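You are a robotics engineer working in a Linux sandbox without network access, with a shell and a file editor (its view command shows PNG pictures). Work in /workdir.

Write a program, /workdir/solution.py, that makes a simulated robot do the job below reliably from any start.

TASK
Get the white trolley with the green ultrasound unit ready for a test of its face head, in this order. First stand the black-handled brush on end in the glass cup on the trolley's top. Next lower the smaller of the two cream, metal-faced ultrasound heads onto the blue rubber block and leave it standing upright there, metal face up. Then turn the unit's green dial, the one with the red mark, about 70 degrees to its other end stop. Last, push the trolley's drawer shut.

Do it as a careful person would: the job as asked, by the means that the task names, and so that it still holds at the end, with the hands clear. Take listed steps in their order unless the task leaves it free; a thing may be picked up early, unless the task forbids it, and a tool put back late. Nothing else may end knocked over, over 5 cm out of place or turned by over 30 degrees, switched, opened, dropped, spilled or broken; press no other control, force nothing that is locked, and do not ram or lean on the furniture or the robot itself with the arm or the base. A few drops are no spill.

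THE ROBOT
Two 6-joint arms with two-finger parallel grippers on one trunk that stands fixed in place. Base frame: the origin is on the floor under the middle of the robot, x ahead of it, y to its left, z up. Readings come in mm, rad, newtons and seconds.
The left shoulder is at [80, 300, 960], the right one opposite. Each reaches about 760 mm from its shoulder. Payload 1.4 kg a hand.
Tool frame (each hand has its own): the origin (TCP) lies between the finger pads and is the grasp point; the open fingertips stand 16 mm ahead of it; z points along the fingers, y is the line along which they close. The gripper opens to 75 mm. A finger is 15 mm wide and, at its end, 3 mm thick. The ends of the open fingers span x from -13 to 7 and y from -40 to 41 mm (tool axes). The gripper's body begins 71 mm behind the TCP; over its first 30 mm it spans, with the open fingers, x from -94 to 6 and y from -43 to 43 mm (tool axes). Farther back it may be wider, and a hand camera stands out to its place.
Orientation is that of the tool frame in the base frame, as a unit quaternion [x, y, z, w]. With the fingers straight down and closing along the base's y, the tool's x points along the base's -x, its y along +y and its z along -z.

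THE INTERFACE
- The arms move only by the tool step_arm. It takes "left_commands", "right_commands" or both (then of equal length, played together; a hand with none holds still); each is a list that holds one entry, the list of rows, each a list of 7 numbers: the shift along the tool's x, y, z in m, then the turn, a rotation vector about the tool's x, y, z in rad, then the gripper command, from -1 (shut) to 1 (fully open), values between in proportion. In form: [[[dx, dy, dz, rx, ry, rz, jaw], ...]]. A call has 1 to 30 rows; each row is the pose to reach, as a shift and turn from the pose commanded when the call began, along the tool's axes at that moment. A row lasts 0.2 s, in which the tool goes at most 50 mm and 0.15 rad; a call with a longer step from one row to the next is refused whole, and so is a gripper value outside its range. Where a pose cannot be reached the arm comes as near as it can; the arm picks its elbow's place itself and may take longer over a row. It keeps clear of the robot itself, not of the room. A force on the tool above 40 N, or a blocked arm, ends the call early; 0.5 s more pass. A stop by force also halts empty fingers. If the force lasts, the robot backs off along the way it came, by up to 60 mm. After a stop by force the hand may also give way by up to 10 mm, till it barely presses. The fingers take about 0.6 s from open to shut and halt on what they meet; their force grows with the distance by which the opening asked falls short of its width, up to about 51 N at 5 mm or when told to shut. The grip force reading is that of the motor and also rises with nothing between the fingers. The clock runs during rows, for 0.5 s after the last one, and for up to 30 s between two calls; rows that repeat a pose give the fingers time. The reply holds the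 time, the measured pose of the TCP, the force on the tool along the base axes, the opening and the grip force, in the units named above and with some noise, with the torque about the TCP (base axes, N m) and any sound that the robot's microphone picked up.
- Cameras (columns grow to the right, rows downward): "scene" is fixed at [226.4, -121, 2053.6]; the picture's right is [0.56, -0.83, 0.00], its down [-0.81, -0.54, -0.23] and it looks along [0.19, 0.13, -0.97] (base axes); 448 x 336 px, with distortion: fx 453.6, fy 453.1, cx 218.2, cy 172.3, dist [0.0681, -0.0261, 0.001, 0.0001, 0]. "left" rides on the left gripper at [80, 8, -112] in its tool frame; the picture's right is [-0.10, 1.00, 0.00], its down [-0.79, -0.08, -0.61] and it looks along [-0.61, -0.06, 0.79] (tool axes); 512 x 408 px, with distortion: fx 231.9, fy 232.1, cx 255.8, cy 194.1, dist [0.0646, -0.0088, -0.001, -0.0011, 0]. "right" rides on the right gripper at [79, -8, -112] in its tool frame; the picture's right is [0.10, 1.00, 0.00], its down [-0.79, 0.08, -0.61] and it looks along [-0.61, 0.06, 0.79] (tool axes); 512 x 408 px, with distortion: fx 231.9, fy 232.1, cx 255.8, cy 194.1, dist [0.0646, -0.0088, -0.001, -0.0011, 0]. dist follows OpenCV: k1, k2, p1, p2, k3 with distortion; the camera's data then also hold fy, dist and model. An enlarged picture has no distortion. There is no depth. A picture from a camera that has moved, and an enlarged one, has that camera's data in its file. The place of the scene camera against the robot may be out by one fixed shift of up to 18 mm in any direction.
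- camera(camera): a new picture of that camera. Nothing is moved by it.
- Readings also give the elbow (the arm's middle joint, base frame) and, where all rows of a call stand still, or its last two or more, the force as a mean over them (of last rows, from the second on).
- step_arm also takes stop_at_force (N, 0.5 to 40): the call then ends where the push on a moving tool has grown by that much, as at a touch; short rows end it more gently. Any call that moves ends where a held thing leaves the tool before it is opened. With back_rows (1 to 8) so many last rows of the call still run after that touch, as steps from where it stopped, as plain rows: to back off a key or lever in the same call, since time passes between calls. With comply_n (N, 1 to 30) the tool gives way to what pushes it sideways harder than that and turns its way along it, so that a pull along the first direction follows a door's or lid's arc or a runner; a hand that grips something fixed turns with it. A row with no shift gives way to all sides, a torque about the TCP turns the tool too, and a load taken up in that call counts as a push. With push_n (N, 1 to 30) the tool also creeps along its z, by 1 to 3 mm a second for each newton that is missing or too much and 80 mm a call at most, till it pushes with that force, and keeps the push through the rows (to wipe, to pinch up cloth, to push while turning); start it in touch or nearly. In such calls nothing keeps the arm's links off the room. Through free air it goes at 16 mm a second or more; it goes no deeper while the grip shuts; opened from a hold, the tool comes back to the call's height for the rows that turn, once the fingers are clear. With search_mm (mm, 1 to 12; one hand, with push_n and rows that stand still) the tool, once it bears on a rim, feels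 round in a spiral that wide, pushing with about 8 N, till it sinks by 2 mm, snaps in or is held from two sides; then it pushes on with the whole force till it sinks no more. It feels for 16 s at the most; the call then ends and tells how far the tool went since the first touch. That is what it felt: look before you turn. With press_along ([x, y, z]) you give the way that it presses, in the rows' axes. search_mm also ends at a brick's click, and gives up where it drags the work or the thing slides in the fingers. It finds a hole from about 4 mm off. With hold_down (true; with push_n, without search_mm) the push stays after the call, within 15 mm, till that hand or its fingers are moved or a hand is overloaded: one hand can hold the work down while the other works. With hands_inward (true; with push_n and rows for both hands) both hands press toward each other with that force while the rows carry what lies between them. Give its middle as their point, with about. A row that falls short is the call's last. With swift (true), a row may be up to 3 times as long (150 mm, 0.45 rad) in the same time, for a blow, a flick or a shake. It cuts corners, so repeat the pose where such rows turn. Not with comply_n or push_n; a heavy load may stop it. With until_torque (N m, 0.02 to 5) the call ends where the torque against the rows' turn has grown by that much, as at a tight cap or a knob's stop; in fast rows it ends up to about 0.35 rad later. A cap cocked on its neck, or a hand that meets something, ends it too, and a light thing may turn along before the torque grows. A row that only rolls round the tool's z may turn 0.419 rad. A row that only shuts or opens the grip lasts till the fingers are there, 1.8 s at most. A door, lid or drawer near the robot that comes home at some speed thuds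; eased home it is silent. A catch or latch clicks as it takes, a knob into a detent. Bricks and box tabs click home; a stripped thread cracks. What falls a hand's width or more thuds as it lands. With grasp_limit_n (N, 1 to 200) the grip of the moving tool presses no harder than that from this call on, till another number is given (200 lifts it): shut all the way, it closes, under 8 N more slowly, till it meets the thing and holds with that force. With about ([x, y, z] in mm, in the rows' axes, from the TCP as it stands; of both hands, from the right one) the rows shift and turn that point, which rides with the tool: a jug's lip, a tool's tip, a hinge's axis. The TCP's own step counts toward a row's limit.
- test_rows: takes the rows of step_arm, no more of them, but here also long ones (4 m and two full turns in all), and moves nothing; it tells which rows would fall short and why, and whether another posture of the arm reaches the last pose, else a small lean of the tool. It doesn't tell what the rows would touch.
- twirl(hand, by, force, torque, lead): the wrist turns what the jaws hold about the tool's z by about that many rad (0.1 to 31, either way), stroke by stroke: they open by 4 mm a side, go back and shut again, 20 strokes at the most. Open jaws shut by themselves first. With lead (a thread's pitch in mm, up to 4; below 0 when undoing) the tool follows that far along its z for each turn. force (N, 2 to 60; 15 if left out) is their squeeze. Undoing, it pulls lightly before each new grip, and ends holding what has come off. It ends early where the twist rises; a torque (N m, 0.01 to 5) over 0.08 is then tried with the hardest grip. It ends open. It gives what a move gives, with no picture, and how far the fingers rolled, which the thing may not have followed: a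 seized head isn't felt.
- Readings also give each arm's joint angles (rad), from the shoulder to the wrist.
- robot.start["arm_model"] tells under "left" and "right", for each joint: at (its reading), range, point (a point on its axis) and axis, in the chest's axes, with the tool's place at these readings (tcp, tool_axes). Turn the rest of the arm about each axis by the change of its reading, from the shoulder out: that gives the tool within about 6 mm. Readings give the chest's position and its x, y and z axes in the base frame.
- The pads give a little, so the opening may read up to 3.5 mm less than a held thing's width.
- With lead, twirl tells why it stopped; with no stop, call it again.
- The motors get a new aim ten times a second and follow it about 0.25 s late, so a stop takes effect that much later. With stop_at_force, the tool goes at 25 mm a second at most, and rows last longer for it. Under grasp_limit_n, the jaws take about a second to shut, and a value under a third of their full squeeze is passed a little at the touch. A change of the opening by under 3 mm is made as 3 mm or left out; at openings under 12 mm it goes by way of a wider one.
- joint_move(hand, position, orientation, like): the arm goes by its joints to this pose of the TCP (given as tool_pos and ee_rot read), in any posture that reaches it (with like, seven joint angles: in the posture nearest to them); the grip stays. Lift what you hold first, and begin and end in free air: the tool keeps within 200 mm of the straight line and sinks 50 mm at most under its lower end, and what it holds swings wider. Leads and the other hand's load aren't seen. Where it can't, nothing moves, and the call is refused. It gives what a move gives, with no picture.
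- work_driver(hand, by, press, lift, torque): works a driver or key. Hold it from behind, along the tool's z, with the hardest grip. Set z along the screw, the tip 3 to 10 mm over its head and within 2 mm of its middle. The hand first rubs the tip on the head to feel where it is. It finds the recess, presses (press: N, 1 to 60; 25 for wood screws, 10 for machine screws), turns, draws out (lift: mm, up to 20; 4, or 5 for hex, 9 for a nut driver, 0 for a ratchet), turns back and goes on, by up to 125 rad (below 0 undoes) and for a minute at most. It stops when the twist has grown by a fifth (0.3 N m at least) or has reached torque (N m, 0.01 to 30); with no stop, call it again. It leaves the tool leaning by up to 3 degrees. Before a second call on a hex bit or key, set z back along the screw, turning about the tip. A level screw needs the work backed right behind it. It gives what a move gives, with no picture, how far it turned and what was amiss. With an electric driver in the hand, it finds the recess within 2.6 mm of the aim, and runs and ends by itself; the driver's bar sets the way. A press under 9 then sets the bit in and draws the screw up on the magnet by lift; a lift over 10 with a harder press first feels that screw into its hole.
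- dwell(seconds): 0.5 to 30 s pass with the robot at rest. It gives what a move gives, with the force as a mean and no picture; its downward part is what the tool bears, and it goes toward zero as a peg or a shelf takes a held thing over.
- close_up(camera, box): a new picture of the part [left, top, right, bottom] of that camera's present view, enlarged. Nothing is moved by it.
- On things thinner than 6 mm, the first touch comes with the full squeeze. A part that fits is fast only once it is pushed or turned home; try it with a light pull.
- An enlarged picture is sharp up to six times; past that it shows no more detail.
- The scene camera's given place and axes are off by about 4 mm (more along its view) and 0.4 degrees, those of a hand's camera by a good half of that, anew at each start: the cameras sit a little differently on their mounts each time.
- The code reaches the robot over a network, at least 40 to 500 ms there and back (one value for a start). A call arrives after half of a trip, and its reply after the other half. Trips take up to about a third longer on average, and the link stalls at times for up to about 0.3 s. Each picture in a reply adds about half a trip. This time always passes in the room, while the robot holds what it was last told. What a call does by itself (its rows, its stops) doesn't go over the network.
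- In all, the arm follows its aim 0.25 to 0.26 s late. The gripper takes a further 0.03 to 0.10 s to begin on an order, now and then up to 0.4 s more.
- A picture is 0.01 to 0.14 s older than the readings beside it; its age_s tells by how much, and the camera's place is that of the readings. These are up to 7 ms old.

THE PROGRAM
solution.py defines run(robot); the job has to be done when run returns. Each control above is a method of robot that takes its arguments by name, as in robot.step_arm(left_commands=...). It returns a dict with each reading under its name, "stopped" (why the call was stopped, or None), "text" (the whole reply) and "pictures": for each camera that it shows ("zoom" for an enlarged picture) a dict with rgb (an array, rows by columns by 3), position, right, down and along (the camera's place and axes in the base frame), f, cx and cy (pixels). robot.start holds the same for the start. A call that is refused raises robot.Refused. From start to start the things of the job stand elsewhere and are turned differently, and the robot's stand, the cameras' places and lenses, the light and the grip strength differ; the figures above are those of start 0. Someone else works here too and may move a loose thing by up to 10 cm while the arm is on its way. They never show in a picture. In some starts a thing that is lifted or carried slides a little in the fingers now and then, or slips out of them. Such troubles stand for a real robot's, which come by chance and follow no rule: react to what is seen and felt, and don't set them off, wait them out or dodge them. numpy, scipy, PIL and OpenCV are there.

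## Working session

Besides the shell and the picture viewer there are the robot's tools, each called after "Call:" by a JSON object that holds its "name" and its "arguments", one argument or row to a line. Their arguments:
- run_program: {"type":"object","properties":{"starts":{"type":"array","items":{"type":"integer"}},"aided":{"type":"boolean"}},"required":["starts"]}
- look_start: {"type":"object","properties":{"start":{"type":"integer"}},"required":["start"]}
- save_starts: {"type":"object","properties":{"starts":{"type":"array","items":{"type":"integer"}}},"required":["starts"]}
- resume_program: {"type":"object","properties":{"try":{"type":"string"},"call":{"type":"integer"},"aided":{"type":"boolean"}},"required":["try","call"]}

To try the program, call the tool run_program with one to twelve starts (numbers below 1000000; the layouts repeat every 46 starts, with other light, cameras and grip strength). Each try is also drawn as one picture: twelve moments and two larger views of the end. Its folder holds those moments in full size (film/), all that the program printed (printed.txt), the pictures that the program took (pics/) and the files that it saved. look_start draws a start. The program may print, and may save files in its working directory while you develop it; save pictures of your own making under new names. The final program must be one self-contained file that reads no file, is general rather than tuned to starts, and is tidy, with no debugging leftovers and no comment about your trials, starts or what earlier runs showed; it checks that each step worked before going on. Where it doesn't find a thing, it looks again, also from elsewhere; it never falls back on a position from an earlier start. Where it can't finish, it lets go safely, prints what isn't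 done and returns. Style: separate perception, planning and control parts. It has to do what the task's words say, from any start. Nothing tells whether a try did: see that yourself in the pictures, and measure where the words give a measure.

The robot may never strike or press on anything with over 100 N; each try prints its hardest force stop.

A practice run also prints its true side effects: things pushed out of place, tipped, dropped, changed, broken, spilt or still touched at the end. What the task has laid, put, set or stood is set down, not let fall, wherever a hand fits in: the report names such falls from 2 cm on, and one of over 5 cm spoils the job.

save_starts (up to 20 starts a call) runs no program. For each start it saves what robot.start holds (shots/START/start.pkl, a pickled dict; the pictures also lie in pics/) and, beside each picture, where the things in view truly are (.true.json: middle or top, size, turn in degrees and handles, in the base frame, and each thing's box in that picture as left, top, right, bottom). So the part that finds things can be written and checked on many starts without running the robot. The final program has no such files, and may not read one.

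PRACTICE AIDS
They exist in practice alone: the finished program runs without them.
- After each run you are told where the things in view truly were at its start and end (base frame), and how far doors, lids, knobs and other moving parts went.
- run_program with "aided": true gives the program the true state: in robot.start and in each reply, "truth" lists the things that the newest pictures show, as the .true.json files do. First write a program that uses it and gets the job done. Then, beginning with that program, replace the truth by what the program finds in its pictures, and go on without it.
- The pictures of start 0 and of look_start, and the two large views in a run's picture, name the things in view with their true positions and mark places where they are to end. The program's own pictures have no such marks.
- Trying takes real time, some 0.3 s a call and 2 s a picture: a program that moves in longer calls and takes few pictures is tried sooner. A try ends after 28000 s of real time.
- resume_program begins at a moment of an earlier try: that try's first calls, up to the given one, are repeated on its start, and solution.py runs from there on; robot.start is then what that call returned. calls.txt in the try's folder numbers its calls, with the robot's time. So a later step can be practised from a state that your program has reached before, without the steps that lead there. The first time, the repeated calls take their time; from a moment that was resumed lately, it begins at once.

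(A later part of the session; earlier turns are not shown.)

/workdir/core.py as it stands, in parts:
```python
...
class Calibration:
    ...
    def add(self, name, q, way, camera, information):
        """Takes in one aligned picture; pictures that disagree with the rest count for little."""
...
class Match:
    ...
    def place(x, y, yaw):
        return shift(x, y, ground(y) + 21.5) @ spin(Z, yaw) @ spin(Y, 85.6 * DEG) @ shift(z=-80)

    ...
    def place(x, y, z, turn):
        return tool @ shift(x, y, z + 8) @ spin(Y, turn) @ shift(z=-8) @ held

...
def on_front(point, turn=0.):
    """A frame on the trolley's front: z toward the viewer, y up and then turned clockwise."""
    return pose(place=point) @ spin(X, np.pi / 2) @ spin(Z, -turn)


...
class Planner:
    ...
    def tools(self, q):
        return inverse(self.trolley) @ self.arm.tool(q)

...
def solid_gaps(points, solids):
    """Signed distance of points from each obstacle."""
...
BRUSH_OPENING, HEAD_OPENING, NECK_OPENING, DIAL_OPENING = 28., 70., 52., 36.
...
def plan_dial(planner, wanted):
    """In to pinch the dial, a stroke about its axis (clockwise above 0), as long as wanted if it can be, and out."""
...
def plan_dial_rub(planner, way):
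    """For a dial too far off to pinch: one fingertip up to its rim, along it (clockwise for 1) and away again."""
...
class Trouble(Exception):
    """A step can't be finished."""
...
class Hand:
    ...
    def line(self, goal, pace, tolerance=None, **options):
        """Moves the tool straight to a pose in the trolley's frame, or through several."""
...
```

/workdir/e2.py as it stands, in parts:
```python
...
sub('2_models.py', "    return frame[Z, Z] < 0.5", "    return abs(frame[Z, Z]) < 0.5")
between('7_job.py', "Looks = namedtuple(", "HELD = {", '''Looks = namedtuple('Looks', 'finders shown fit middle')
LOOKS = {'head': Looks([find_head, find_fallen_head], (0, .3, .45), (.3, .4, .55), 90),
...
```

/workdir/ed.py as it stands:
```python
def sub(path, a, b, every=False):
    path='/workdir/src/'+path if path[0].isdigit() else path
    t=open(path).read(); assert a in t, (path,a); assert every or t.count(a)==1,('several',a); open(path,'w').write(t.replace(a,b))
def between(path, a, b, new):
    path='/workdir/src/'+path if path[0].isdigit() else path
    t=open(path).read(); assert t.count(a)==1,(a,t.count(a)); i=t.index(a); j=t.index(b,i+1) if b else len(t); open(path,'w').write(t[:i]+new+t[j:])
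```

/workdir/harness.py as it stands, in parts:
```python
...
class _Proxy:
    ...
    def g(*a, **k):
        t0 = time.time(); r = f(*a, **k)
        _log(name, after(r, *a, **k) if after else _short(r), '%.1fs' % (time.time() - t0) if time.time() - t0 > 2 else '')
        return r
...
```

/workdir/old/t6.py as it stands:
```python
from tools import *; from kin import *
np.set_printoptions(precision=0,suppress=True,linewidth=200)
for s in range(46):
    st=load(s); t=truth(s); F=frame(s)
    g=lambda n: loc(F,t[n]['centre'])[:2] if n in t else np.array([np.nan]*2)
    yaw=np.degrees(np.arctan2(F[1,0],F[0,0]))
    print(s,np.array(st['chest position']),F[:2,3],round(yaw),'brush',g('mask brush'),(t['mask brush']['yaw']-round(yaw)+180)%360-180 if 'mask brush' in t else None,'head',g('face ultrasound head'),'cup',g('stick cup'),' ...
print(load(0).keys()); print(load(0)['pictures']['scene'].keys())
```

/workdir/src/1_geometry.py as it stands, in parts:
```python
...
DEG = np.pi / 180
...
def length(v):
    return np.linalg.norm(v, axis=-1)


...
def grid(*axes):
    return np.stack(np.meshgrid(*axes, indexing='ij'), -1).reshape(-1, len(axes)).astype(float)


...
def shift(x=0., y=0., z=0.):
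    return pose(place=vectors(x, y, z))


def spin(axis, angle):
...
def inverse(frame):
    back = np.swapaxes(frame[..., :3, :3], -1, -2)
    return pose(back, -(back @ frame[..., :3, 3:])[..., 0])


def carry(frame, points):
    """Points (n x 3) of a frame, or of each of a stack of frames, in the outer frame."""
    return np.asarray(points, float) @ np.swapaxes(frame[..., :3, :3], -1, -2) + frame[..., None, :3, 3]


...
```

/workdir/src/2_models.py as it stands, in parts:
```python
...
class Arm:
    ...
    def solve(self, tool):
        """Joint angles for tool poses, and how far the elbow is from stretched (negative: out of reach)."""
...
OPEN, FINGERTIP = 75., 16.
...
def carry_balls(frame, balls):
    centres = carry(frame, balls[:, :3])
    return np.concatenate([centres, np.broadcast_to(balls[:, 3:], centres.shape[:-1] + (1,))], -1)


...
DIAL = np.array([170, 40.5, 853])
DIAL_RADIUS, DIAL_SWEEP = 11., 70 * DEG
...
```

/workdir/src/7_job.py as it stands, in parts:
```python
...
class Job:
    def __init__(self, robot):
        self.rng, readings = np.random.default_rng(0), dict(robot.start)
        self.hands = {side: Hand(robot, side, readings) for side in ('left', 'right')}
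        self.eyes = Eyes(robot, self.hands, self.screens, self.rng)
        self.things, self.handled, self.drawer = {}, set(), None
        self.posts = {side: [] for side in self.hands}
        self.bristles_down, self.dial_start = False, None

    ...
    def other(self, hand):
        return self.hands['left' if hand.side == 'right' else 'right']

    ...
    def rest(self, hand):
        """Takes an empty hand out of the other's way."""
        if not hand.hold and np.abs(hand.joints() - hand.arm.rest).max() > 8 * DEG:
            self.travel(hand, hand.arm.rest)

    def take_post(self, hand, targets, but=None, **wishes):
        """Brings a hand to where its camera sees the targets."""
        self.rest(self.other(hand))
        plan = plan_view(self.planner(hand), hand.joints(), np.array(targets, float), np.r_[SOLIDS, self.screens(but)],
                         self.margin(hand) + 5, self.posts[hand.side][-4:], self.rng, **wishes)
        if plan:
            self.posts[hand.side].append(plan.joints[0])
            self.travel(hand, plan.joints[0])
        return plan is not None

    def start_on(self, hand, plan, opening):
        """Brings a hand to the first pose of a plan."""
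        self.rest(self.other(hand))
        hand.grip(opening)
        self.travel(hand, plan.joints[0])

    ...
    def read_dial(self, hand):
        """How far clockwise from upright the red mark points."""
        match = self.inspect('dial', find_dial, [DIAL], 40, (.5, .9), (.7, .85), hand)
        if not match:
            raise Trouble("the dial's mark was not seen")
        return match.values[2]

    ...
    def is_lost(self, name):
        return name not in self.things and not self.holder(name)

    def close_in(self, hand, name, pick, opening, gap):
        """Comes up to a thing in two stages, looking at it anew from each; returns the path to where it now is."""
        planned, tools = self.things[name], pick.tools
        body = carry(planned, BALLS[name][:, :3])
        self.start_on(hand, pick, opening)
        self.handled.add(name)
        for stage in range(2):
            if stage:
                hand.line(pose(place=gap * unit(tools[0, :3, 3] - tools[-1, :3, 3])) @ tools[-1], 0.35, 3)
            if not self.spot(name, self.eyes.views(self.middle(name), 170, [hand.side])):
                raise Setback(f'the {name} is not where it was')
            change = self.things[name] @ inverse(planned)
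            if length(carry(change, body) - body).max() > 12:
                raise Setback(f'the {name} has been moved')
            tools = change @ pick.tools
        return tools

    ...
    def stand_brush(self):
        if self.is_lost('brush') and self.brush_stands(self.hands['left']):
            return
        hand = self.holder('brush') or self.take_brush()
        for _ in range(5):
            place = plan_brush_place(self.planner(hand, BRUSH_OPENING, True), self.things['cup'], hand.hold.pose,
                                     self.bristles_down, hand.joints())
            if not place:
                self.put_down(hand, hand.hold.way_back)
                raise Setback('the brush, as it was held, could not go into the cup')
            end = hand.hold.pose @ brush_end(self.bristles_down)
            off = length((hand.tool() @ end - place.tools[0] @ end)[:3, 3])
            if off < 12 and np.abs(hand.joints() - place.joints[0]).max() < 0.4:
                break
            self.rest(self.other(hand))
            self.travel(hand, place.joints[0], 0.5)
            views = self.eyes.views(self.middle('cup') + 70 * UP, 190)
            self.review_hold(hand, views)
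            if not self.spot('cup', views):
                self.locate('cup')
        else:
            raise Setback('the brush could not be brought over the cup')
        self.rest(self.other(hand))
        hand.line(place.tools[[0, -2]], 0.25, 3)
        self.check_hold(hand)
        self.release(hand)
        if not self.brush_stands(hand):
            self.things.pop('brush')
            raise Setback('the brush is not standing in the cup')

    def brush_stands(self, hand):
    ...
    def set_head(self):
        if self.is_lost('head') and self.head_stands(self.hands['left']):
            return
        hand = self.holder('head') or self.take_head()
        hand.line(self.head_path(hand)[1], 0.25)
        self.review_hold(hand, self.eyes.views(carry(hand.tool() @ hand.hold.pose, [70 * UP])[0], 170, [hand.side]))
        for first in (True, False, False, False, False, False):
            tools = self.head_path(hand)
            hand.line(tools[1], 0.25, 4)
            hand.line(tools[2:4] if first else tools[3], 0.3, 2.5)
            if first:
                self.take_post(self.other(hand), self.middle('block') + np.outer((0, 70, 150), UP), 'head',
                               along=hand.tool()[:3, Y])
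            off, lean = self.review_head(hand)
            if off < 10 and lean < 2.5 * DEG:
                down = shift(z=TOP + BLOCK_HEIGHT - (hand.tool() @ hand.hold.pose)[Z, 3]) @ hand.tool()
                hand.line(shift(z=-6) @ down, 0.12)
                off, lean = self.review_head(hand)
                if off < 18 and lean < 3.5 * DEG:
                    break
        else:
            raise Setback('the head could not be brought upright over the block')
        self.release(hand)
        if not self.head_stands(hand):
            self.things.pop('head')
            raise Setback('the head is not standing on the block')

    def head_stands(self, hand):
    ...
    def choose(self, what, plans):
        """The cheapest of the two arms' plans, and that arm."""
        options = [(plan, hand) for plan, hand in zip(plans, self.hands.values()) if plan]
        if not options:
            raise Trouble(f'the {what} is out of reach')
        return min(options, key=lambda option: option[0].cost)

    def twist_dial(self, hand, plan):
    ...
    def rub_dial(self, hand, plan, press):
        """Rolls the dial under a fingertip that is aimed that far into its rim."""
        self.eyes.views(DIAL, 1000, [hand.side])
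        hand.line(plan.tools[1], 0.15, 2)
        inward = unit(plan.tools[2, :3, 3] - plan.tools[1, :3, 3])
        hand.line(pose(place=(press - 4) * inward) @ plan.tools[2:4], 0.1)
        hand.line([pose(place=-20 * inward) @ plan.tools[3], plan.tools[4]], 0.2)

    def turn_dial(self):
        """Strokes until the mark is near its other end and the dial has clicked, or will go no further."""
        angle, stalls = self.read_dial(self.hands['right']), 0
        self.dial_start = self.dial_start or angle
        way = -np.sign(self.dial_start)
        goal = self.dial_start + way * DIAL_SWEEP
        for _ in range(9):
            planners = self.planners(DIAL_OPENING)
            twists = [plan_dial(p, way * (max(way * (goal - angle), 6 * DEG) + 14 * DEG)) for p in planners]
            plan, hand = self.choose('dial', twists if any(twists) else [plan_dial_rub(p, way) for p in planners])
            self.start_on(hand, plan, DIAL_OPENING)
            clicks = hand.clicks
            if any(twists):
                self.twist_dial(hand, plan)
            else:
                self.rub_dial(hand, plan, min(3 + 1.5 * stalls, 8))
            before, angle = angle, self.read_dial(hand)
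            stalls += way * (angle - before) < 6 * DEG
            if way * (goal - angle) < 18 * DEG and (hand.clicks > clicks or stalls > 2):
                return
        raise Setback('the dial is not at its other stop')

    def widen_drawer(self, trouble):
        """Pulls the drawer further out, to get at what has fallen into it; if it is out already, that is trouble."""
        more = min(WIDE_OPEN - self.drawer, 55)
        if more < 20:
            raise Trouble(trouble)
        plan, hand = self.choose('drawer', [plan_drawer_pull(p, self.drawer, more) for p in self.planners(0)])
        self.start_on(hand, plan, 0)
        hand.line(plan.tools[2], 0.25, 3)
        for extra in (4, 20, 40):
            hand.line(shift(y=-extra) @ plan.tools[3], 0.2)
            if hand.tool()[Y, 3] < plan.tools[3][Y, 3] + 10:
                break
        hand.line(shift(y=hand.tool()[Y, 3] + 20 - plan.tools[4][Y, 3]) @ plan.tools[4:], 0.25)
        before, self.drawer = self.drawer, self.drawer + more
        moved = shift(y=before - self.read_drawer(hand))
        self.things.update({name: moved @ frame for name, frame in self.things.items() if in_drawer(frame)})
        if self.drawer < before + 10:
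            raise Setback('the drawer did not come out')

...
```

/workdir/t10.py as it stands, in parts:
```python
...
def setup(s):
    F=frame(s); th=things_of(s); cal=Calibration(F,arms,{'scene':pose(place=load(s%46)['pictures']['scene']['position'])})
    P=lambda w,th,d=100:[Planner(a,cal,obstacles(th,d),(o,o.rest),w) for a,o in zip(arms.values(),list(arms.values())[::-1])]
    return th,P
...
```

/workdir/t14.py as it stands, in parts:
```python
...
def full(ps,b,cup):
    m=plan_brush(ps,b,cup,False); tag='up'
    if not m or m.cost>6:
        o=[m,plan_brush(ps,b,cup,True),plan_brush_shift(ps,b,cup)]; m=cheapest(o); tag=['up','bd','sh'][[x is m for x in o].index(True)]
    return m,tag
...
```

```bash
cd /workdir && rm -rf src_ctx6 && cp -r src src_ctx6 && cat ed.py && cat t6.py && cat src/3_views.py | head -270
```

```text
def sub(path, a, b, every=False):
    path='/workdir/src/'+path if path[0].isdigit() else path
    t=open(path).read(); assert a in t, (path,a); assert every or t.count(a)==1,('several',a); open(path,'w').write(t.replace(a,b))
def between(path, a, b, new):
    path='/workdir/src/'+path if path[0].isdigit() else path
    t=open(path).read(); assert t.count(a)==1,(a,t.count(a)); i=t.index(a); j=t.index(b,i+1) if b else len(t); open(path,'w').write(t[:i]+new+t[j:])
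from tools import *; from core import *
import time,sys
np.set_printoptions(precision=0,suppress=True,linewidth=220)
rng=np.random.default_rng(0); arms={s:Arm(s) for s in('left','right')}
def things_of(s):
    t=truth(s); F=frame(s); c=lambda n: loc(F,t[n]['centre']); fy=np.arctan2(F[1,0],F[0,0])
    return dict(head=standing(*c('face ultrasound head')[:2]),cup=standing(*c('stick cup')[:2]),block=standing(*c('test block')[:2]),
      brush=shift(*c('mask brush'))@spin(Z,np.radians(t['mask brush']['yaw'])-fy)@spin(Y,np.pi/2)@shift(z=-87.5))
def ang(T): z=T[:3,2]; return 'az%4d dn%3d'%(np.degrees(np.arctan2(z[1],z[0])),np.degrees(np.arcsin(-z[2])))
if __name__=='__main__':
  for s in (map(int,sys.argv[1:]) if len(sys.argv)>1 else range(46)):
    F=frame(s); th=things_of(s); cal=Calibration(F,arms,{'scene':pose(place=load(s)['pictures']['scene']['position'])}); no=np.zeros((0,4))
    P=lambda w,th,d=100:[Planner(a,cal,obstacles(th,d),(o,o.rest),w) for a,o in zip(arms.values(),list(arms.values())[::-1])]
    print([int(p.clearance(p.arm.rest)) for p in P(75,th)],end=' ')
    t0=time.time(); line='%2d b%s '%(s,th['brush'][:2,3]+th['brush'][:2,2]*108)+'%+d '%np.sign(th['brush'][0,2])
    r=plan_brush(P(BRUSH_OPENING,th),th['brush'],th['cup'])
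    if r:
        side,bd,pick,place=r; T=pick.tools[-1]; b=th['brush'][:3,2]
        line+='%s bd%d tilt%3d lean%3d cam%+d c%.1f/%2d; %s c%.1f/%2d'%(side[0],bd,np.degrees(np.arcsin(-T[:3,2]@b)).round(),np.degrees(np.arcsin(abs(T[2,1]))).round(),np.sign(T[:3,0]@b),pick.cost,pick.clearance,ang(place.tools[-1]),place.cost,place.clearance)
    else: line+='NONE'
    line+=' %.1fs'%(time.time()-t0); t0=time.time()
    th['brush']=th['cup']@shift(0,-22,7)@spin(X,-0.5)
    r=plan_head(P(HEAD_OPENING,th),th['head'],th['block'])
    line+=' | head %s '%th['head'][:2,3]+('%s %s c%.1f/%2d; %s c%.1f/%2d'%(r[0][0],ang(r[1].tools[-1]),r[1].cost,r[1].clearance,ang(r[2].tools[-1]),r[2].cost,r[2].clearance) if r else 'NONE')+' %.1fs'%(time.time()-t0)
    if s in (0,2,15,18,19,41):
        th['head']=th['block']@shift(z=36)
        for p in P(DIAL_OPENING,th):
            r=plan_dial(p,88*DEG); line+='\n      dial '+p.arm.side+(' %s c%.1f/%d stroke %d'%(ang(r.tools[1]),r.cost,r.clearance,np.degrees(length(difference(r.tools[7],r.tools[1])[:3]))) if r else ' NONE')
        for p in P(0,th,0):
            r=plan_drawer(p,100); line+='\n      drawer '+p.arm.side+(' %s %s c%.1f/%d'%(r.tools[-1][:3,3],ang(r.tools[1]),r.cost,r.clearance) if r else ' NONE')
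    print(line,flush=True)
# ======================================================================================================================
# Perception: pictures, and where their camera stands against the trolley
# ======================================================================================================================

class Picture:
    """An undistorted picture. Colour is held as log brightness, greenness and blueness."""

    def __init__(self, data):
        self.f, self.centre = data['f'], np.array([data['cx'], data['cy']])
        self.size = np.array(data['rgb'].shape[1::-1])
        self.given = given_pose(data)
        red, green, blue = np.moveaxis(np.log(cv2.GaussianBlur(data['rgb'].astype(np.float32), (0, 0), 0.7) + 12), 2, 0)
        self.colour = np.dstack([(red + green + blue) / 3, green - (red + blue) / 2, blue - red])
        self.cover = np.full(red.shape, 1e4, np.float32)
        self.pose, self.screens = None, np.zeros((0, 6))

    def project(self, points, camera=None):
        """Pixels and depths of points."""
        local = carry(inverse(self.pose if camera is None else camera), points)
        return local[..., :2] / np.maximum(local[..., 2:], 1.) * self.f + self.centre, local[..., Z]

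    def rays(self, pixels, camera):
        return np.concatenate([(pixels - self.centre) / self.f, np.ones_like(pixels[..., :1])], -1) @ camera[:3, :3].T

    def conceal(self, camera, balls, hulls=()):
        """Notes the depth of what stands in the way: balls, and convex hulls close to the camera."""
        pixels, depths = self.project(balls[:, :3], camera)
        layer = np.full_like(self.cover, 1e4)
        for k in np.argsort(-depths):
            slant = np.hypot(1, length(pixels[k] - self.centre) / self.f)
            if depths[k] > balls[k, 3] + 10 and np.abs(pixels[k]).max() < 5000:
                radius = balls[k, 3] * self.f / depths[k] * slant + 2
                cv2.circle(layer, pixels[k].astype(int).tolist(), int(radius), float(depths[k]), -1)
        for hull in hulls:
            outline = cv2.convexHull(np.clip(self.project(hull, camera)[0], -8000, 8000).astype(np.int32))
            cv2.fillConvexPoly(layer, outline, 0.)
            cv2.polylines(layer, [outline], True, 0., int(self.f / 35) + 1)
        self.cover = np.minimum(self.cover, layer)


def given_pose(data):
    axes = np.stack([data['right'], data['down'], data['along']], 1)
    return pose(Rotation.from_matrix(axes).as_matrix(), data['position'])


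def sample(image, pixels, smooth=True):
    """Values of an image at pixels; zero outside it."""
    flat = pixels.reshape(-1, 2).astype(np.float32)
    padded = np.concatenate([flat, np.zeros((1024 - len(flat) % 1024, 2), np.float32)]).reshape(-1, 1024, 2)
    values = cv2.remap(image, padded, None, cv2.INTER_LINEAR if smooth else cv2.INTER_NEAREST)
    return values.reshape((-1,) + image.shape[2:])[:len(flat)].reshape(pixels.shape[:-1] + image.shape[2:])


def box_outline(box, rounding, eye, step):
    """Points of a rounded box's outline as seen from the eye, each with its direction and outward normal."""
    low, high = np.array(box[::2], float) + rounding, np.array(box[1::2], float) - rounding
    pieces = [np.zeros((0, 3, 3))]
    for axis in (X, Y, Z):
        across, count = [(axis + 1) % 3, (axis + 2) % 3], int((high[axis] - low[axis]) / step)
        for corner in grid((-1, 1), (-1, 1)):
            centre = np.where(corner > 0, high[across], low[across])
            to_eye = eye[across] - centre
            for side in (-1, 1):
                angle = np.arctan2(to_eye[1], to_eye[0]) + side * np.arccos(min(rounding / length(to_eye), 1))
                normal = np.array([np.cos(angle), np.sin(angle)])
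                if count > 0 and (normal * corner > 0).all():
                    piece = np.zeros((count, 3, 3))
                    piece[:, 0, axis] = low[axis] + (np.arange(count) + .5) * (high[axis] - low[axis]) / count
                    piece[:, 0, across], piece[:, 1, axis], piece[:, 2, across] = centre + rounding * normal, 1, normal
                    pieces.append(piece)
    return np.concatenate(pieces)


def knob_outline(front, depth, radius, eye):
    """The outline of a round knob that stands out from the panel."""
    angle = np.arange(16) * np.pi / 8
    normal = vectors(np.cos(angle), 0, np.sin(angle))
    points = front + radius * normal + np.outer(normal @ (eye - front) > 0, (0, depth, 0))
    return np.stack([points, np.cross(normal, (0, 1, 0)), normal], 1)


def landmarks(eye, step, screens):
    """The trolley's edges that show from the eye, and the colour step that each should have from outside in."""
    board = box_outline(BOARD, 1, eye, step)
    parts = [(box_outline(UNIT, 12.8, eye, step), (0, 8, 0)),
             (box_outline(PANEL, 0, eye, step), (1, -5, 0)),
             (box_outline(SCREEN, 0, eye, step), (-0.8, 0, 0)),
             (board[(board[:, 0, Y] < 0) & (board[:, 1, X] > 0)], (3, 0, 0)),
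             (knob_outline(DIAL, 18.5, DIAL_RADIUS, eye), (-0.6, 2, 0)),
             (knob_outline(BUTTONS[0], 3.2, 10.5, eye), (-0.6, 2, 0))]
    edges = np.concatenate([outline for outline, _ in parts])
    contrast = np.concatenate([np.tile(colour, (len(outline), 1)) for outline, colour in parts])
    solids = np.r_[np.array([UNIT, BOARD, MONITOR] + RAILS + POSTS) + [5, -5] * 3, screens]
    shown = ray_entry(eye, edges[:, 0] - eye, solids).min(1) > 1
    return edges[shown], contrast[shown].astype(np.float32)


class Edges:
    """The trolley's landmarks as one picture should show them from a camera pose."""

    def __init__(self, picture, camera, step=8., margin=60):
        edges, contrast = landmarks(camera[:3, 3], step, picture.screens)
        pixels, depth = picture.project(edges[:, 0], camera)
        along, outward = (picture.project(edges[:, 0] + edges[:, k], camera)[0] - pixels for k in (1, 2))
        normal = unit(along[:, ::-1] * (1, -1))
        keep = (depth > 30) & (pixels > -margin).all(1) & (pixels < picture.size + margin).all(1)
        self.picture, self.camera = picture, camera
        self.points, self.contrast = edges[keep, 0], contrast[keep]
        self.pixels, self.depth = pixels[keep], depth[keep]
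        self.normal = (normal * np.sign((normal * outward).sum(1, keepdims=True)))[keep]
        self.share = np.minimum(length(along)[keep] * step / 6, 1)

    def scores(self, cameras, gap):
        """How well the edges show for each of many camera poses near this one."""
        pixels, depth = self.picture.project(self.points, cameras)
        inner, outer = pixels - gap * self.normal, pixels + gap * self.normal
        step = ((sample(self.picture.colour, inner) - sample(self.picture.colour, outer)) * self.contrast).sum(-1)
        shown = np.minimum(sample(self.picture.cover, inner), sample(self.picture.cover, outer)) > depth
        return (np.clip(step - 0.15, -0.15, 0.6) * shown) @ self.share

    def offsets(self, reach):
        """For each edge point: pixels to the nearest fitting colour step, its clearness, and whether it is in view."""
        steps = np.arange(-reach - 3, reach + 4)
        line = self.pixels[:, None] + steps[:, None] * self.normal[:, None]
        along = self.normal[:, None, ::-1] * (1.5, -1.5)
        colour = np.mean([sample(self.picture.colour, line + k * along) for k in (-1, 0, 1)], 0)
        level = (colour * self.contrast[:, None]).sum(-1)
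        free = np.all([sample(self.picture.cover, line + k * along, False) > self.depth[:, None] for k in (-2, 2)], 0)
        fall = (level[:, :-4] + level[:, 1:-3] - level[:, 3:-1] - level[:, 4:]) / 2
        free = free[:, :-6] & free[:, 3:-3] & free[:, 6:]
        middle = fall[:, 1:-1]
        peaks = free & (middle >= fall[:, :-2]) & (middle > fall[:, 2:]) & (middle > 0.2)
        merit = peaks * np.minimum(middle, 0.8 + 0.1 * middle) * np.exp(-0.5 * (steps[3:-3] / reach) ** 2)
        best, rows = merit.argmax(1), np.arange(len(merit))
        before, peak, after = fall[rows, best], fall[rows, best + 1], fall[rows, best + 2]
        offset = best - reach + np.clip(0.5 * (before - after) / np.minimum(before - 2 * peak + after, -1e-6), -1, 1)
        return offset, peaks[rows, best] * np.clip((peak - 0.2) / 0.4, 0, 1), free[:, reach]

    def slopes(self):
        """Pixels that each edge moves outward for a nudge of the camera."""
        sideways = (self.normal * (self.pixels - self.picture.centre)).sum(1) / self.picture.f
        pull = self.picture.f / self.depth[:, None] * np.c_[self.normal, -sideways] @ self.camera[:3, :3].T
        return np.c_[np.cross(pull, self.points - self.camera[:3, 3]), -pull]


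def align(picture, guess, doubt, rng):
    """Fits the camera's pose to the trolley's edges, given a guess and its covariance.

    Returns the pose, the information that the edges gave, and the count and share of edge points that fit."""
    edges = Edges(picture, guess, 12.)
    change, root = np.zeros(6), np.linalg.cholesky(doubt)
    if len(edges.points) < 15:
        return guess, np.zeros((6, 6)), 0, 0.
    blur = np.median(length(edges.slopes() @ root))
    if blur > 3:
        for scale, gap in ((1.2, 5), (0.5, 4), (0.2, 3)):
            tries = change + rng.normal(size=(2500, 6)) @ root.T * scale
            change = tries[edges.scores(nudged(guess, tries), gap).argmax()]
    prior = np.linalg.inv(doubt)
    for reach in (12, 9, 7, 5, 4, 3, 3) if blur > 3 else (6, 4, 3, 3):
        edges = Edges(picture, nudged(guess, change))
        offset, clear, shown = edges.offsets(reach)
        slopes, step = edges.slopes(), np.zeros(6)
        for spread in np.geomspace(reach / 2, max(reach / 6, 0.6), 6):
            weight = clear * edges.share / ((1 + ((offset - slopes @ step) / spread) ** 2) * (1.2 + spread)) ** 2
            information = slopes.T @ (slopes * weight[:, None])
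            step = np.linalg.solve(information + prior, slopes.T @ (weight * offset) - prior @ change)
        change = change + step
    fitting = edges.share @ ((clear > 0.1) & (np.abs(offset - slopes @ step) < 1.2))
    return nudged(guess, change), information, fitting, fitting / max(edges.share @ shown, 1)


def guess_trolley(picture):
    """Likely poses of the trolley in the base frame, best first: its outline is tried around each green patch."""
    green = picture.colour[..., 1] > np.median(picture.colour[..., 1]) + 0.07
    _, _, stats, middles = cv2.connectedComponentsWithStats(cv2.erode(green.astype(np.uint8), np.ones((3, 3))))
    middle, eye, found = np.reshape(UNIT, (3, 2)).mean(1), picture.given[:3, 3], []
    for patch in 1 + np.argsort(-stats[1:, cv2.CC_STAT_AREA])[:3]:
        ray = picture.rays(middles[patch], picture.given)
        depth = (middle[Z] + 30 - eye[Z]) / min(ray[Z], -1e-3)
        spots = (eye + depth * ray)[:2] + grid(*[np.arange(-220, 221, 20)] * 2)
        if length(spots).min() > 1200:
            continue
        for yaw in np.arange(0, 360, 5) * DEG:
            frames = shift(*spots.T) @ spin(Z, yaw) @ shift(-middle[X], -middle[Y])
            cameras = inverse(frames) @ picture.given
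            edges = Edges(picture, cameras[len(spots) // 2], 24.)
            scores = edges.scores(cameras, max(14 * picture.f / depth, 2.5))
            found.append((scores.max(), frames[scores.argmax()]))
    return [frame for _, frame in sorted(found, key=lambda entry: -entry[0])[:3]]


class Calibration:
    """Estimates the trolley's pose, the cameras' mounts and what the joint readings miss, from aligned pictures."""
    TROLLEY, SCENE = slice(0, 3), slice(3, 9)
    ARMS = {'left': slice(9, 33), 'right': slice(33, 57)}
    ARM_MEAN = np.r_[np.zeros(6), [0, 0.05, 0.1, 0.4, 0.3, 0], [-0.12] + [-0.04] * 5, np.zeros(6)] * DEG
    ARM_SPREAD = np.r_[[2.6 * DEG] * 5, 3.5 * DEG, np.array([1e-3, 0.1, 0.15, 0.4, 0.6, 0.6]) * DEG, [0.08 * DEG] * 6,
                       [0.25 * DEG] * 3, [2.2] * 3]
    NOISE = np.diag([0.12 * DEG] * 3 + [0.7] * 3) ** 2

    def __init__(self, trolley, arms, mounts):
        self.arms, self.mounts, self.records = arms, mounts, []
        place = [trolley[X, 3], trolley[Y, 3], np.arctan2(trolley[Y, X], trolley[X, X])]
        self.mean = np.r_[place, np.zeros(6), self.ARM_MEAN, self.ARM_MEAN]
        self.spread = np.r_[20, 20, 3 * DEG, [0.4 * DEG] * 3, [11] * 3, self.ARM_SPREAD, self.ARM_SPREAD]
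        self.state, self.root = self.mean.copy(), np.diag(self.spread)

    def trolley(self, state=None):
        x, y, yaw = (self.state if state is None else state)[..., self.TROLLEY].T
        return shift(x, y) @ spin(Z, yaw)

    def offsets(self, side):
        return self.state[self.ARMS[side]][:6]

    def bias(self, side, q, way=0., state=None):
        """What to add to joint readings: offset, bending under the arm's weight, and play after moving that way."""
        own = (self.state if state is None else state)[..., self.ARMS[side]]
        return own[..., :6] + own[..., 6:12] * self.arms[side].weight(q) + own[..., 12:18] * way

    def mount(self, side, state=None):
        return nudged(self.mounts[side], (self.state if state is None else state)[..., self.ARMS[side]][..., 18:])

    def camera(self, name, q, way, state):
        if name == 'scene':
            placed = nudged(self.mounts[name], state[..., self.SCENE])
        else:
            placed = self.arms[name].tool(q + self.bias(name, q, way, state)) @ self.mount(name, state)
        return inverse(self.trolley(state)) @ placed

    def linearised(self, name, q, way):
        states = self.state + 1e-3 * np.r_[np.zeros((1, len(self.state))), np.diag(self.spread)]
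        cameras = self.camera(name, q, way, states)
        return cameras[0], difference(cameras[1:], cameras[0]).T / (1e-3 * self.spread)

    def predict(self, name, q=None, way=None):
        """A camera's pose in the trolley's frame, and its covariance."""
        camera, slopes = self.linearised(name, q, way)
        return camera, slopes @ self.root @ self.root.T @ slopes.T + 2 * self.NOISE

    def add(self, name, q, way, camera, information):
        """Takes in one aligned picture; pictures that disagree with the rest count for little."""
        information = information @ np.linalg.inv(np.eye(6) + self.NOISE @ information)
        self.records = [r for r in self.records if r[0] != name or (q is not None and np.abs(r[1] - q).max() > 1e-3)]
        self.records.append((name, q, way, camera, information))
        for round_ in range(4):
            matrix, pull = np.diag(self.spread ** -2.), (self.mean - self.state) / self.spread ** 2
            for name, q, way, camera, information in self.records:
                expected, slopes = self.linearised(name, q, way)
                miss = difference(camera, expected)
                trust = 1 / (1 + miss @ information @ miss / 20) if round_ > 1 else 1
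                matrix += trust * slopes.T @ information @ slopes
                pull += trust * slopes.T @ information @ miss
            scaled = np.linalg.inv(matrix * np.outer(self.spread, self.spread))
            self.state = self.state + self.spread * (scaled @ (self.spread * pull))
        self.root = self.spread[:, None] * np.linalg.cholesky((scaled + scaled.T) / 2)
```

```bash
cd /workdir && grep -h "find_dial\|TRUE.*dial\|click" runs/018_start*/log.txt | sed -e 's/  */ /g' | cut -c1-140 | head -70
```

```text
[0] TRUE ultrasound unit head dial 0.0
[0] TRUE ultrasound unit head dial 0.0
[121] find_dial Match(v[0.93, -0.08, -0.44] z853 s[99 99] f[98 86] e286) 
[130] REPLY None click []
[130] TRUE ultrasound unit head dial 70.0
[137] find_dial Match(v[1.18, 1.1, 0.73] z854 s[99 99] f[98 95] e351) 
[146] REPLY None click []
[0] TRUE ultrasound unit head dial 0.0
[88] find_dial Match(v[-0.14, -8.43, -0.73] z845 s[99 99] f[99 97] e56) 
[95] find_dial Match(v[-1.3, -0.84, -0.61] z852 s[99 99] f[97 93] e264) 
[103] REPLY None click []
[103] TRUE ultrasound unit head dial 70.0
[109] find_dial Match(v[1.75, 0.69, 0.59] z854 s[99 99] f[94 95] e329) 
[118] REPLY None click []
[0] TRUE ultrasound unit head dial 0.0
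[115] find_dial Match(v[0.27, -0.14, 0.11] z853 s[99 99] f[99 56] e169) 
[122] find_dial Match(v[0.63, -0.45, -0.64] z853 s[99 99] f[98 94] e300) 
[130] REPLY None click []
[130] TRUE ultrasound unit head dial 70.0
[136] find_dial Match(v[2.41, 0.82, 0.76] z854 s[99 99] f[96 96] e340) 
[145] REPLY None click []
[0] TRUE ultrasound unit head dial 0.0
[127] find_dial Match(v[-0.08, -0.26, -0.25] z853 s[99 99] f[96 74] e183) 
[136] REPLY None click []
[136] TRUE ultrasound unit head dial 70.0
[143] find_dial Match(v[1.84, 1.06, 0.61] z854 s[99 99] f[93 95] e326) 
[153] TRUE ultrasound unit head dial 69.9
[157] find_dial Match(v[1.47, 1.36, 0.63] z854 s[99 99] f[93 95] e325) 
[164] TRUE ultrasound unit head dial 69.8
[165] TRUE ultrasound unit head dial 70.0
[167] TRUE ultrasound unit head dial 69.9
[171] find_dial Match(v[1.42, 1.47, 0.58] z854 s[99 99] f[94 95] e326) 
[178] TRUE ultrasound unit head dial 69.7
[179] TRUE ultrasound unit head dial 70.0
[185] find_dial Match(v[1.16, 1.38, 0.6] z854 s[99 99] f[94 95] e327) 
[192] TRUE ultrasound unit head dial 69.9
[193] TRUE ultrasound unit head dial 70.0
[199] find_dial Match(v[1.11, 1.45, 0.58] z854 s[99 99] f[94 95] e328) 
[206] TRUE ultrasound unit head dial 69.9
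[207] TRUE ultrasound unit head dial 70.0
[209] TRUE ultrasound unit head dial 69.8
[213] find_dial Match(v[1.21, 1.4, 0.58] z854 s[99 99] f[94 95] e327) 
[221] TRUE ultrasound unit head dial 70.0
[227] find_dial Match(v[1.32, 1.52, 0.57] z855 s[99 99] f[94 95] e327) 
[236] TRUE ultrasound unit head dial 69.9
[237] TRUE ultrasound unit head dial 70.0
[243] find_dial Match(v[1.37, 1.24, 0.57] z854 s[99 99] f[94 95] e326) 
[250] TRUE ultrasound unit head dial 69.7
[251] TRUE ultrasound unit head dial 70.0
[253] TRUE ultrasound unit head dial 69.9
[257] find_dial Match(v[1.19, 1.35, 0.59] z854 s[99 99] f[94 95] e326) 
[260] find_dial Match(v[1.19, 1.37, 0.59] z854 s[99 99] f[94 95] e326) 
[267] TRUE ultrasound unit head dial 69.8
[268] TRUE ultrasound unit head dial 70.0
[270] TRUE ultrasound unit head dial 69.9
[274] find_dial Match(v[1.44, 1.27, 0.57] z854 s[99 99] f[94 95] e327) 
[280] TRUE ultrasound unit head dial 69.8
[281] TRUE ultrasound unit head dial 70.0
[287] find_dial Match(v[1.53, 1.06, 0.57] z854 s[99 99] f[94 95] e326) 
[301] find_dial Match(v[1.44, 1.33, 0.63] z854 s[99 99] f[94 95] e325) 
[308] TRUE ultrasound unit head dial 69.9
[309] TRUE ultrasound unit head dial 70.0
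[315] find_dial Match(v[1.42, 1.12, 0.57] z854 s[99 99] f[94 95] e328) 
[321] TRUE ultrasound unit head dial 69.7
[322] TRUE ultrasound unit head dial 70.0
[328] find_dial Match(v[1.24, 1.35, 0.58] z854 s[99 99] f[94 95] e326) 
[335] TRUE ultrasound unit head dial 69.9
[336] TRUE ultrasound unit head dial 70.0
[342] find_dial Match(v[1.19, 1.41, 0.59] z854 s[99 99] f[94 95] e327) 
[349] TRUE ultrasound unit head dial 69.7
```

```bash
cd /workdir && cat > e1.py <<'EOF'
from ed import *
J='7_job.py'
sub(J,"self.bristles_down, self.dial_start = False, None","self.delivered, self.bristles_down, self.dial_way = set(), False, None")
between(J,"    def turn_dial(self):","    def widen_drawer",'''    def turn_dial(self):
        """The mark sweeps evenly about upright. It is stroked across until the dial clicks or goes no further."""
        angle, stalls = self.read_dial(self.hands['right']), 0
        way = self.dial_way = self.dial_way or -np.sign(angle)
        for _ in range(9):
            planners = self.planners(DIAL_OPENING)
            stroke = np.clip(DIAL_SWEEP / 2 - way * angle, 0, DIAL_SWEEP - 6 * DEG) + 20 * DEG
            twists = [plan_dial(planner, way * stroke) for planner in planners]
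            plan, hand = self.choose('dial', twists if any(twists) else [plan_dial_rub(p, way) for p in planners])
            self.start_on(hand, plan, DIAL_OPENING)
            clicks = hand.clicks
            if any(twists):
                self.twist_dial(hand, plan)
            else:
                self.rub_dial(hand, plan, min(3 + 1.5 * stalls, 8))
            before, angle = angle, self.read_dial(hand)
            stalls += way * (angle - before) < 6 * DEG
            if way * angle > DIAL_SWEEP / 2 - 14 * DEG and (hand.clicks > clicks or stalls > 2):
                return
        raise Trouble('the dial does not go to its other stop')

''')
sub(J,"""        if self.is_lost('brush') and self.brush_stands(self.hands['left']):""","""        if self.is_lost('brush') and 'brush' in self.delivered and self.brush_stands(self.hands['left']):""")
sub(J,"""        if self.is_lost('head') and self.head_stands(self.hands['left']):""","""        if self.is_lost('head') and 'head' in self.delivered and self.head_stands(self.hands['left']):""")
sub(J,"""        self.rest(self.other(hand))
        hand.line(place.tools[[0, -2]], 0.25, 3)""","""        self.rest(self.other(hand))
        self.delivered.add('brush')
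        hand.line(place.tools[[0, -2]], 0.25, 3)""")
sub(J,"""            hand.line(tools[1], 0.25, 4)
""","""            hand.line(tools[1], 0.25, 4)
            self.delivered.add('head')
""")
sub(J,"""        self.handled.add(name)
""","""        self.handled.add(name)
        self.delivered.discard(name)
""")
EOF
python e1.py && python build.py && cat t14.py t16.py | head -80
```

```text
2015 lines; longest 120
# brush near / under the unit, and in the drawer
from t10 import *
from t13 import d
def C(x,y,yaw): return lying_brush(x+40.5*np.cos(yaw),y+40.5*np.sin(yaw),yaw)
def full(ps,b,cup):
    m=plan_brush(ps,b,cup,False); tag='up'
    if not m or m.cost>6:
        o=[m,plan_brush(ps,b,cup,True),plan_brush_shift(ps,b,cup)]; m=cheapest(o); tag=['up','bd','sh'][[x is m for x in o].index(True)]
    return m,tag
if __name__=='__main__':
  mode=sys.argv[1]
  for s in map(int,sys.argv[2:]):
    th,P=setup(s)
    if mode=='unit':
      for x,y,yaw in [(0,40,0),(0,46,180),(0,52,0),(0,60,180),(-2,70,191),(150,45,0),(150,60,180),(-60,55,0),(60,45,30)]:
        th['brush']=b=C(x,y,yaw*DEG); t0=time.time(); m,tag=full(P(28,th),b,th['cup'])
        dr=cheapest([plan_brush_drag(p,b) for p in P(0,th)])
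        print(s,(x,y,yaw),'%s pick%.1f'%(tag,m.pick.cost) if m else 'NONE','over%.0f'%overhang('brush',b),'| drag', dr and 'c%.1f clr%d %s tip%s'%(dr.cost,dr.clearance,ang(dr.tools[2]),(dr.tools[2]@shift(z=16))[:3,3]),'%.0fs'%(time.time()-t0),flush=True)
    if mode=='drawer':
      line='%d pull '%s
      for out in (100,155):
        pl=cheapest([plan_drawer_pull(p,out,55) for p in P(0,th,out)]); line+=' %s'%(pl and 'c%.1f/%d'%(pl.cost,pl.clearance))
      line+=' push '
      for out in (100,155,210,225):
        pl=cheapest([plan_drawer(p,out) for p in P(0,th,0)]); line+=' %s'%(pl and 'c%.1f/%d'%(pl.cost,pl.clearance))
      print(line,flush=True)
    if mode=='in':
      for x,y,yaw in [(-13,-73,0),(100,-50,180),(-100,-90,190),(150,-35,10),(0,-50,35)]:
        line='%d %s'%(s,(x,y,yaw))
        for out in (100,155,205):
          th['brush']=b=C(x,y-out+100,yaw*DEG); m,tag=full(P(28,th,out),b,th['cup'])
          line+=' | %d %s'%(out,'%s %s c%.1f clr%d over%d'%(tag,m.side[0],m.cost,m.pick.clearance,overhang('brush',b)) if m else 'NONE')
          if m: break
        print(line,flush=True)
from t10 import *
for s in (15,19,24):
    th,P=setup(s); del th['brush']; p=P(36,th)[0]; r=plan_dial_rub(p,1)
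    print(s, r and (round(r.cost,1), r.clearance, ang(r.tools[2]), r.tools[:,:3,3], p.arm.solve(p.trolley@r.tools)[1]*100))
# fallen heads
for s in (0,2,16):
  for x,y,yaw in [(-110,20,0),(-110,20,180),(-170,10,20),(-60,25,-10),(-200,0,160),(0,-60,0),(-150,-60,180),(-220,15,60)]:
    th,P=setup(s); th['brush']=th['cup']@shift(0,-22,7)@spin(X,-0.5)
    line='%d %s'%(s,(x,y,yaw))
    for out in (100,155,205):
        th['head']=shift(x, y-out+100, ground(y) + 21.5) @ spin(Z, yaw*DEG) @ spin(Y, 85.6 * DEG) @ shift(z=-80)
        t0=time.time(); m=plan_head(P(52,th,out),th['head'],th['block'])
        line+=' | '+('%s c%.1f clr%d/%d %s'%(m.side,m.cost,m.pick.clearance,m.place.clearance,ang(m.pick.tools[-1])+' > '+ang(m.place.tools[-1])+' cam%+d'%np.sign(m.place.tools[-1][2,0])) if m else 'NONE')+' %.0fs'%(time.time()-t0)
        if m or y>-16: break
    print(line,flush=True)
```

```bash
cd /workdir && cat > t24.py <<'EOF'
from t10 import *
np.set_printoptions(precision=1,suppress=True,linewidth=220)
for s in (15,16,19,24):
    th,P=setup(s); th['head']=th['block']@shift(z=36); th.pop('brush')
    for p in P(36,th):
        F=p.trolley
        print(s,p.arm.side,'shoulder in trolley frame',carry(inverse(F),[p.arm.base])[0],'dist',length(carry(F,[DIAL])[0]-p.arm.base))
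        roll,tilt,bite,side=grid(np.arange(0,360,5)*DEG,np.arange(-75,76,3)*DEG,(10,7,4),(-7,0,6)).T
        hand=spin(X,np.pi)@shift(z=bite)@spin(Y,tilt)@shift(x=-side,z=-FINGERTIP)
        T=on_front(DIAL,roll)@hand
        q,bend=p.arm.solve(F@T)
        lim=np.minimum(q-p.arm.low,p.arm.high-q).min(1)
        ok=lim>0.03
        if not ok.any(): continue
        cl=np.full(len(q),-99.)
        tl=p.tools(q); 
        # clearance of the hand alone at the wanted pose
        balls=carry_balls(T,p.balls[-1]); g=solid_gaps(balls[...,:3],p.solids[p.names!='dial'])-balls[...,3:]
        cl=g.min((1,2)); ok&=cl>0
        if not ok.any(): continue
        for k in np.where(ok)[0][np.argsort(-bend[ok])[:3]]:
            print('   bend %.3f roll %.0f tilt %.0f bite %.0f side %.0f clr %.0f'%(bend[k],roll[k]/DEG,tilt[k]/DEG,bite[k],side[k],cl[k]),q[k]/DEG)
EOF
python t24.py
```

```text
15 left shoulder in trolley frame [-540.  -14.  960.] dist 720.0828077381101
   bend 0.890 roll 5 tilt 48 bite 4 side -7 clr 0 [ -3.7  75.8  64.8 -45.2 -45.7 -90.5]
   bend 0.886 roll 5 tilt 45 bite 4 side 0 clr 1 [ -4.1  75.9  64.5 -45.  -49.1 -90.5]
   bend 0.876 roll 5 tilt 42 bite 4 side 6 clr 3 [ -4.5  76.1  63.9 -44.6 -52.5 -90.6]
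15 right shoulder in trolley frame [-540. -614.  960.] dist 971.555067919467
   bend -1.589 roll 10 tilt 33 bite 4 side 6 clr 8 [ 43.   96.3  13.8 -14.4 -14.3 -83. ]
   bend -1.590 roll 10 tilt 30 bite 4 side 6 clr 8 [ 42.3  96.4  13.8 -14.9 -18.  -82.9]
   bend -1.594 roll 5 tilt 33 bite 4 side 6 clr 8 [ 43.1  97.6  13.8 -18.5 -14.  -86.5]
16 left shoulder in trolley frame [-540.  -14.  960.] dist 720.0828077381101
   bend 0.890 roll 5 tilt 48 bite 4 side -7 clr 0 [ -3.7  75.8  64.8 -45.2 -45.7 -90.5]
   bend 0.886 roll 5 tilt 45 bite 4 side 0 clr 1 [ -4.1  75.9  64.5 -45.  -49.1 -90.5]
   bend 0.876 roll 5 tilt 42 bite 4 side 6 clr 3 [ -4.5  76.1  63.9 -44.6 -52.5 -90.6]
16 right shoulder in trolley frame [-540. -614.  960.] dist 971.555067919467
   bend -1.589 roll 10 tilt 33 bite 4 side 6 clr 8 [ 43.   96.3  13.8 -14.4 -14.3 -83. ]
   bend -1.590 roll 10 tilt 30 bite 4 side 6 clr 8 [ 42.3  96.4  13.8 -14.9 -18.  -82.9]
   bend -1.594 roll 5 tilt 33 bite 4 side 6 clr 8 [ 43.1  97.6  13.8 -18.5 -14.  -86.5]
19 left shoulder in trolley frame [-590.   36.  960.] dist 767.5084690086488
   bend -0.030 roll 5 tilt 48 bite 4 side -7 clr 0 [ -8.1  99.5  13.8 -17.4 -50.1 -91.1]
   bend -0.035 roll 5 tilt 45 bite 4 side 0 clr 1 [ -8.5  99.4  13.8 -17.3 -53.4 -91.2]
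   bend -0.046 roll 5 tilt 42 bite 4 side 6 clr 3 [ -8.8  99.4  13.8 -17.  -56.8 -91.4]
19 right shoulder in trolley frame [-590. -564.  960.] dist 976.9694212205416
   bend -1.643 roll 10 tilt 36 bite 4 side 6 clr 7 [ 38.6  96.1  13.8 -13.7 -15.8 -83.5]
   bend -1.646 roll 10 tilt 39 bite 4 side 6 clr 5 [ 39.3  95.9  13.8 -13.3 -12.1 -83.5]
   bend -1.647 roll 5 tilt 36 bite 4 side 6 clr 7 [ 38.7  97.4  13.8 -18.2 -15.4 -86.8]
24 left shoulder in trolley frame [-590.   36.  960.] dist 767.5084690086488
   bend -0.030 roll 5 tilt 48 bite 4 side -7 clr 0 [ -8.1  99.5  13.8 -17.4 -50.1 -91.1]
   bend -0.035 roll 5 tilt 45 bite 4 side 0 clr 1 [ -8.5  99.4  13.8 -17.3 -53.4 -91.2]
   bend -0.046 roll 5 tilt 42 bite 4 side 6 clr 3 [ -8.8  99.4  13.8 -17.  -56.8 -91.4]
24 right shoulder in trolley frame [-590. -564.  960.] dist 976.9694212205416
   bend -1.643 roll 10 tilt 36 bite 4 side 6 clr 7 [ 38.6  96.1  13.8 -13.7 -15.8 -83.5]
   bend -1.646 roll 10 tilt 39 bite 4 side 6 clr 5 [ 39.3  95.9  13.8 -13.3 -12.1 -83.5]
   bend -1.647 roll 5 tilt 36 bite 4 side 6 clr 7 [ 38.7  97.4  13.8 -18.2 -15.4 -86.8]
```

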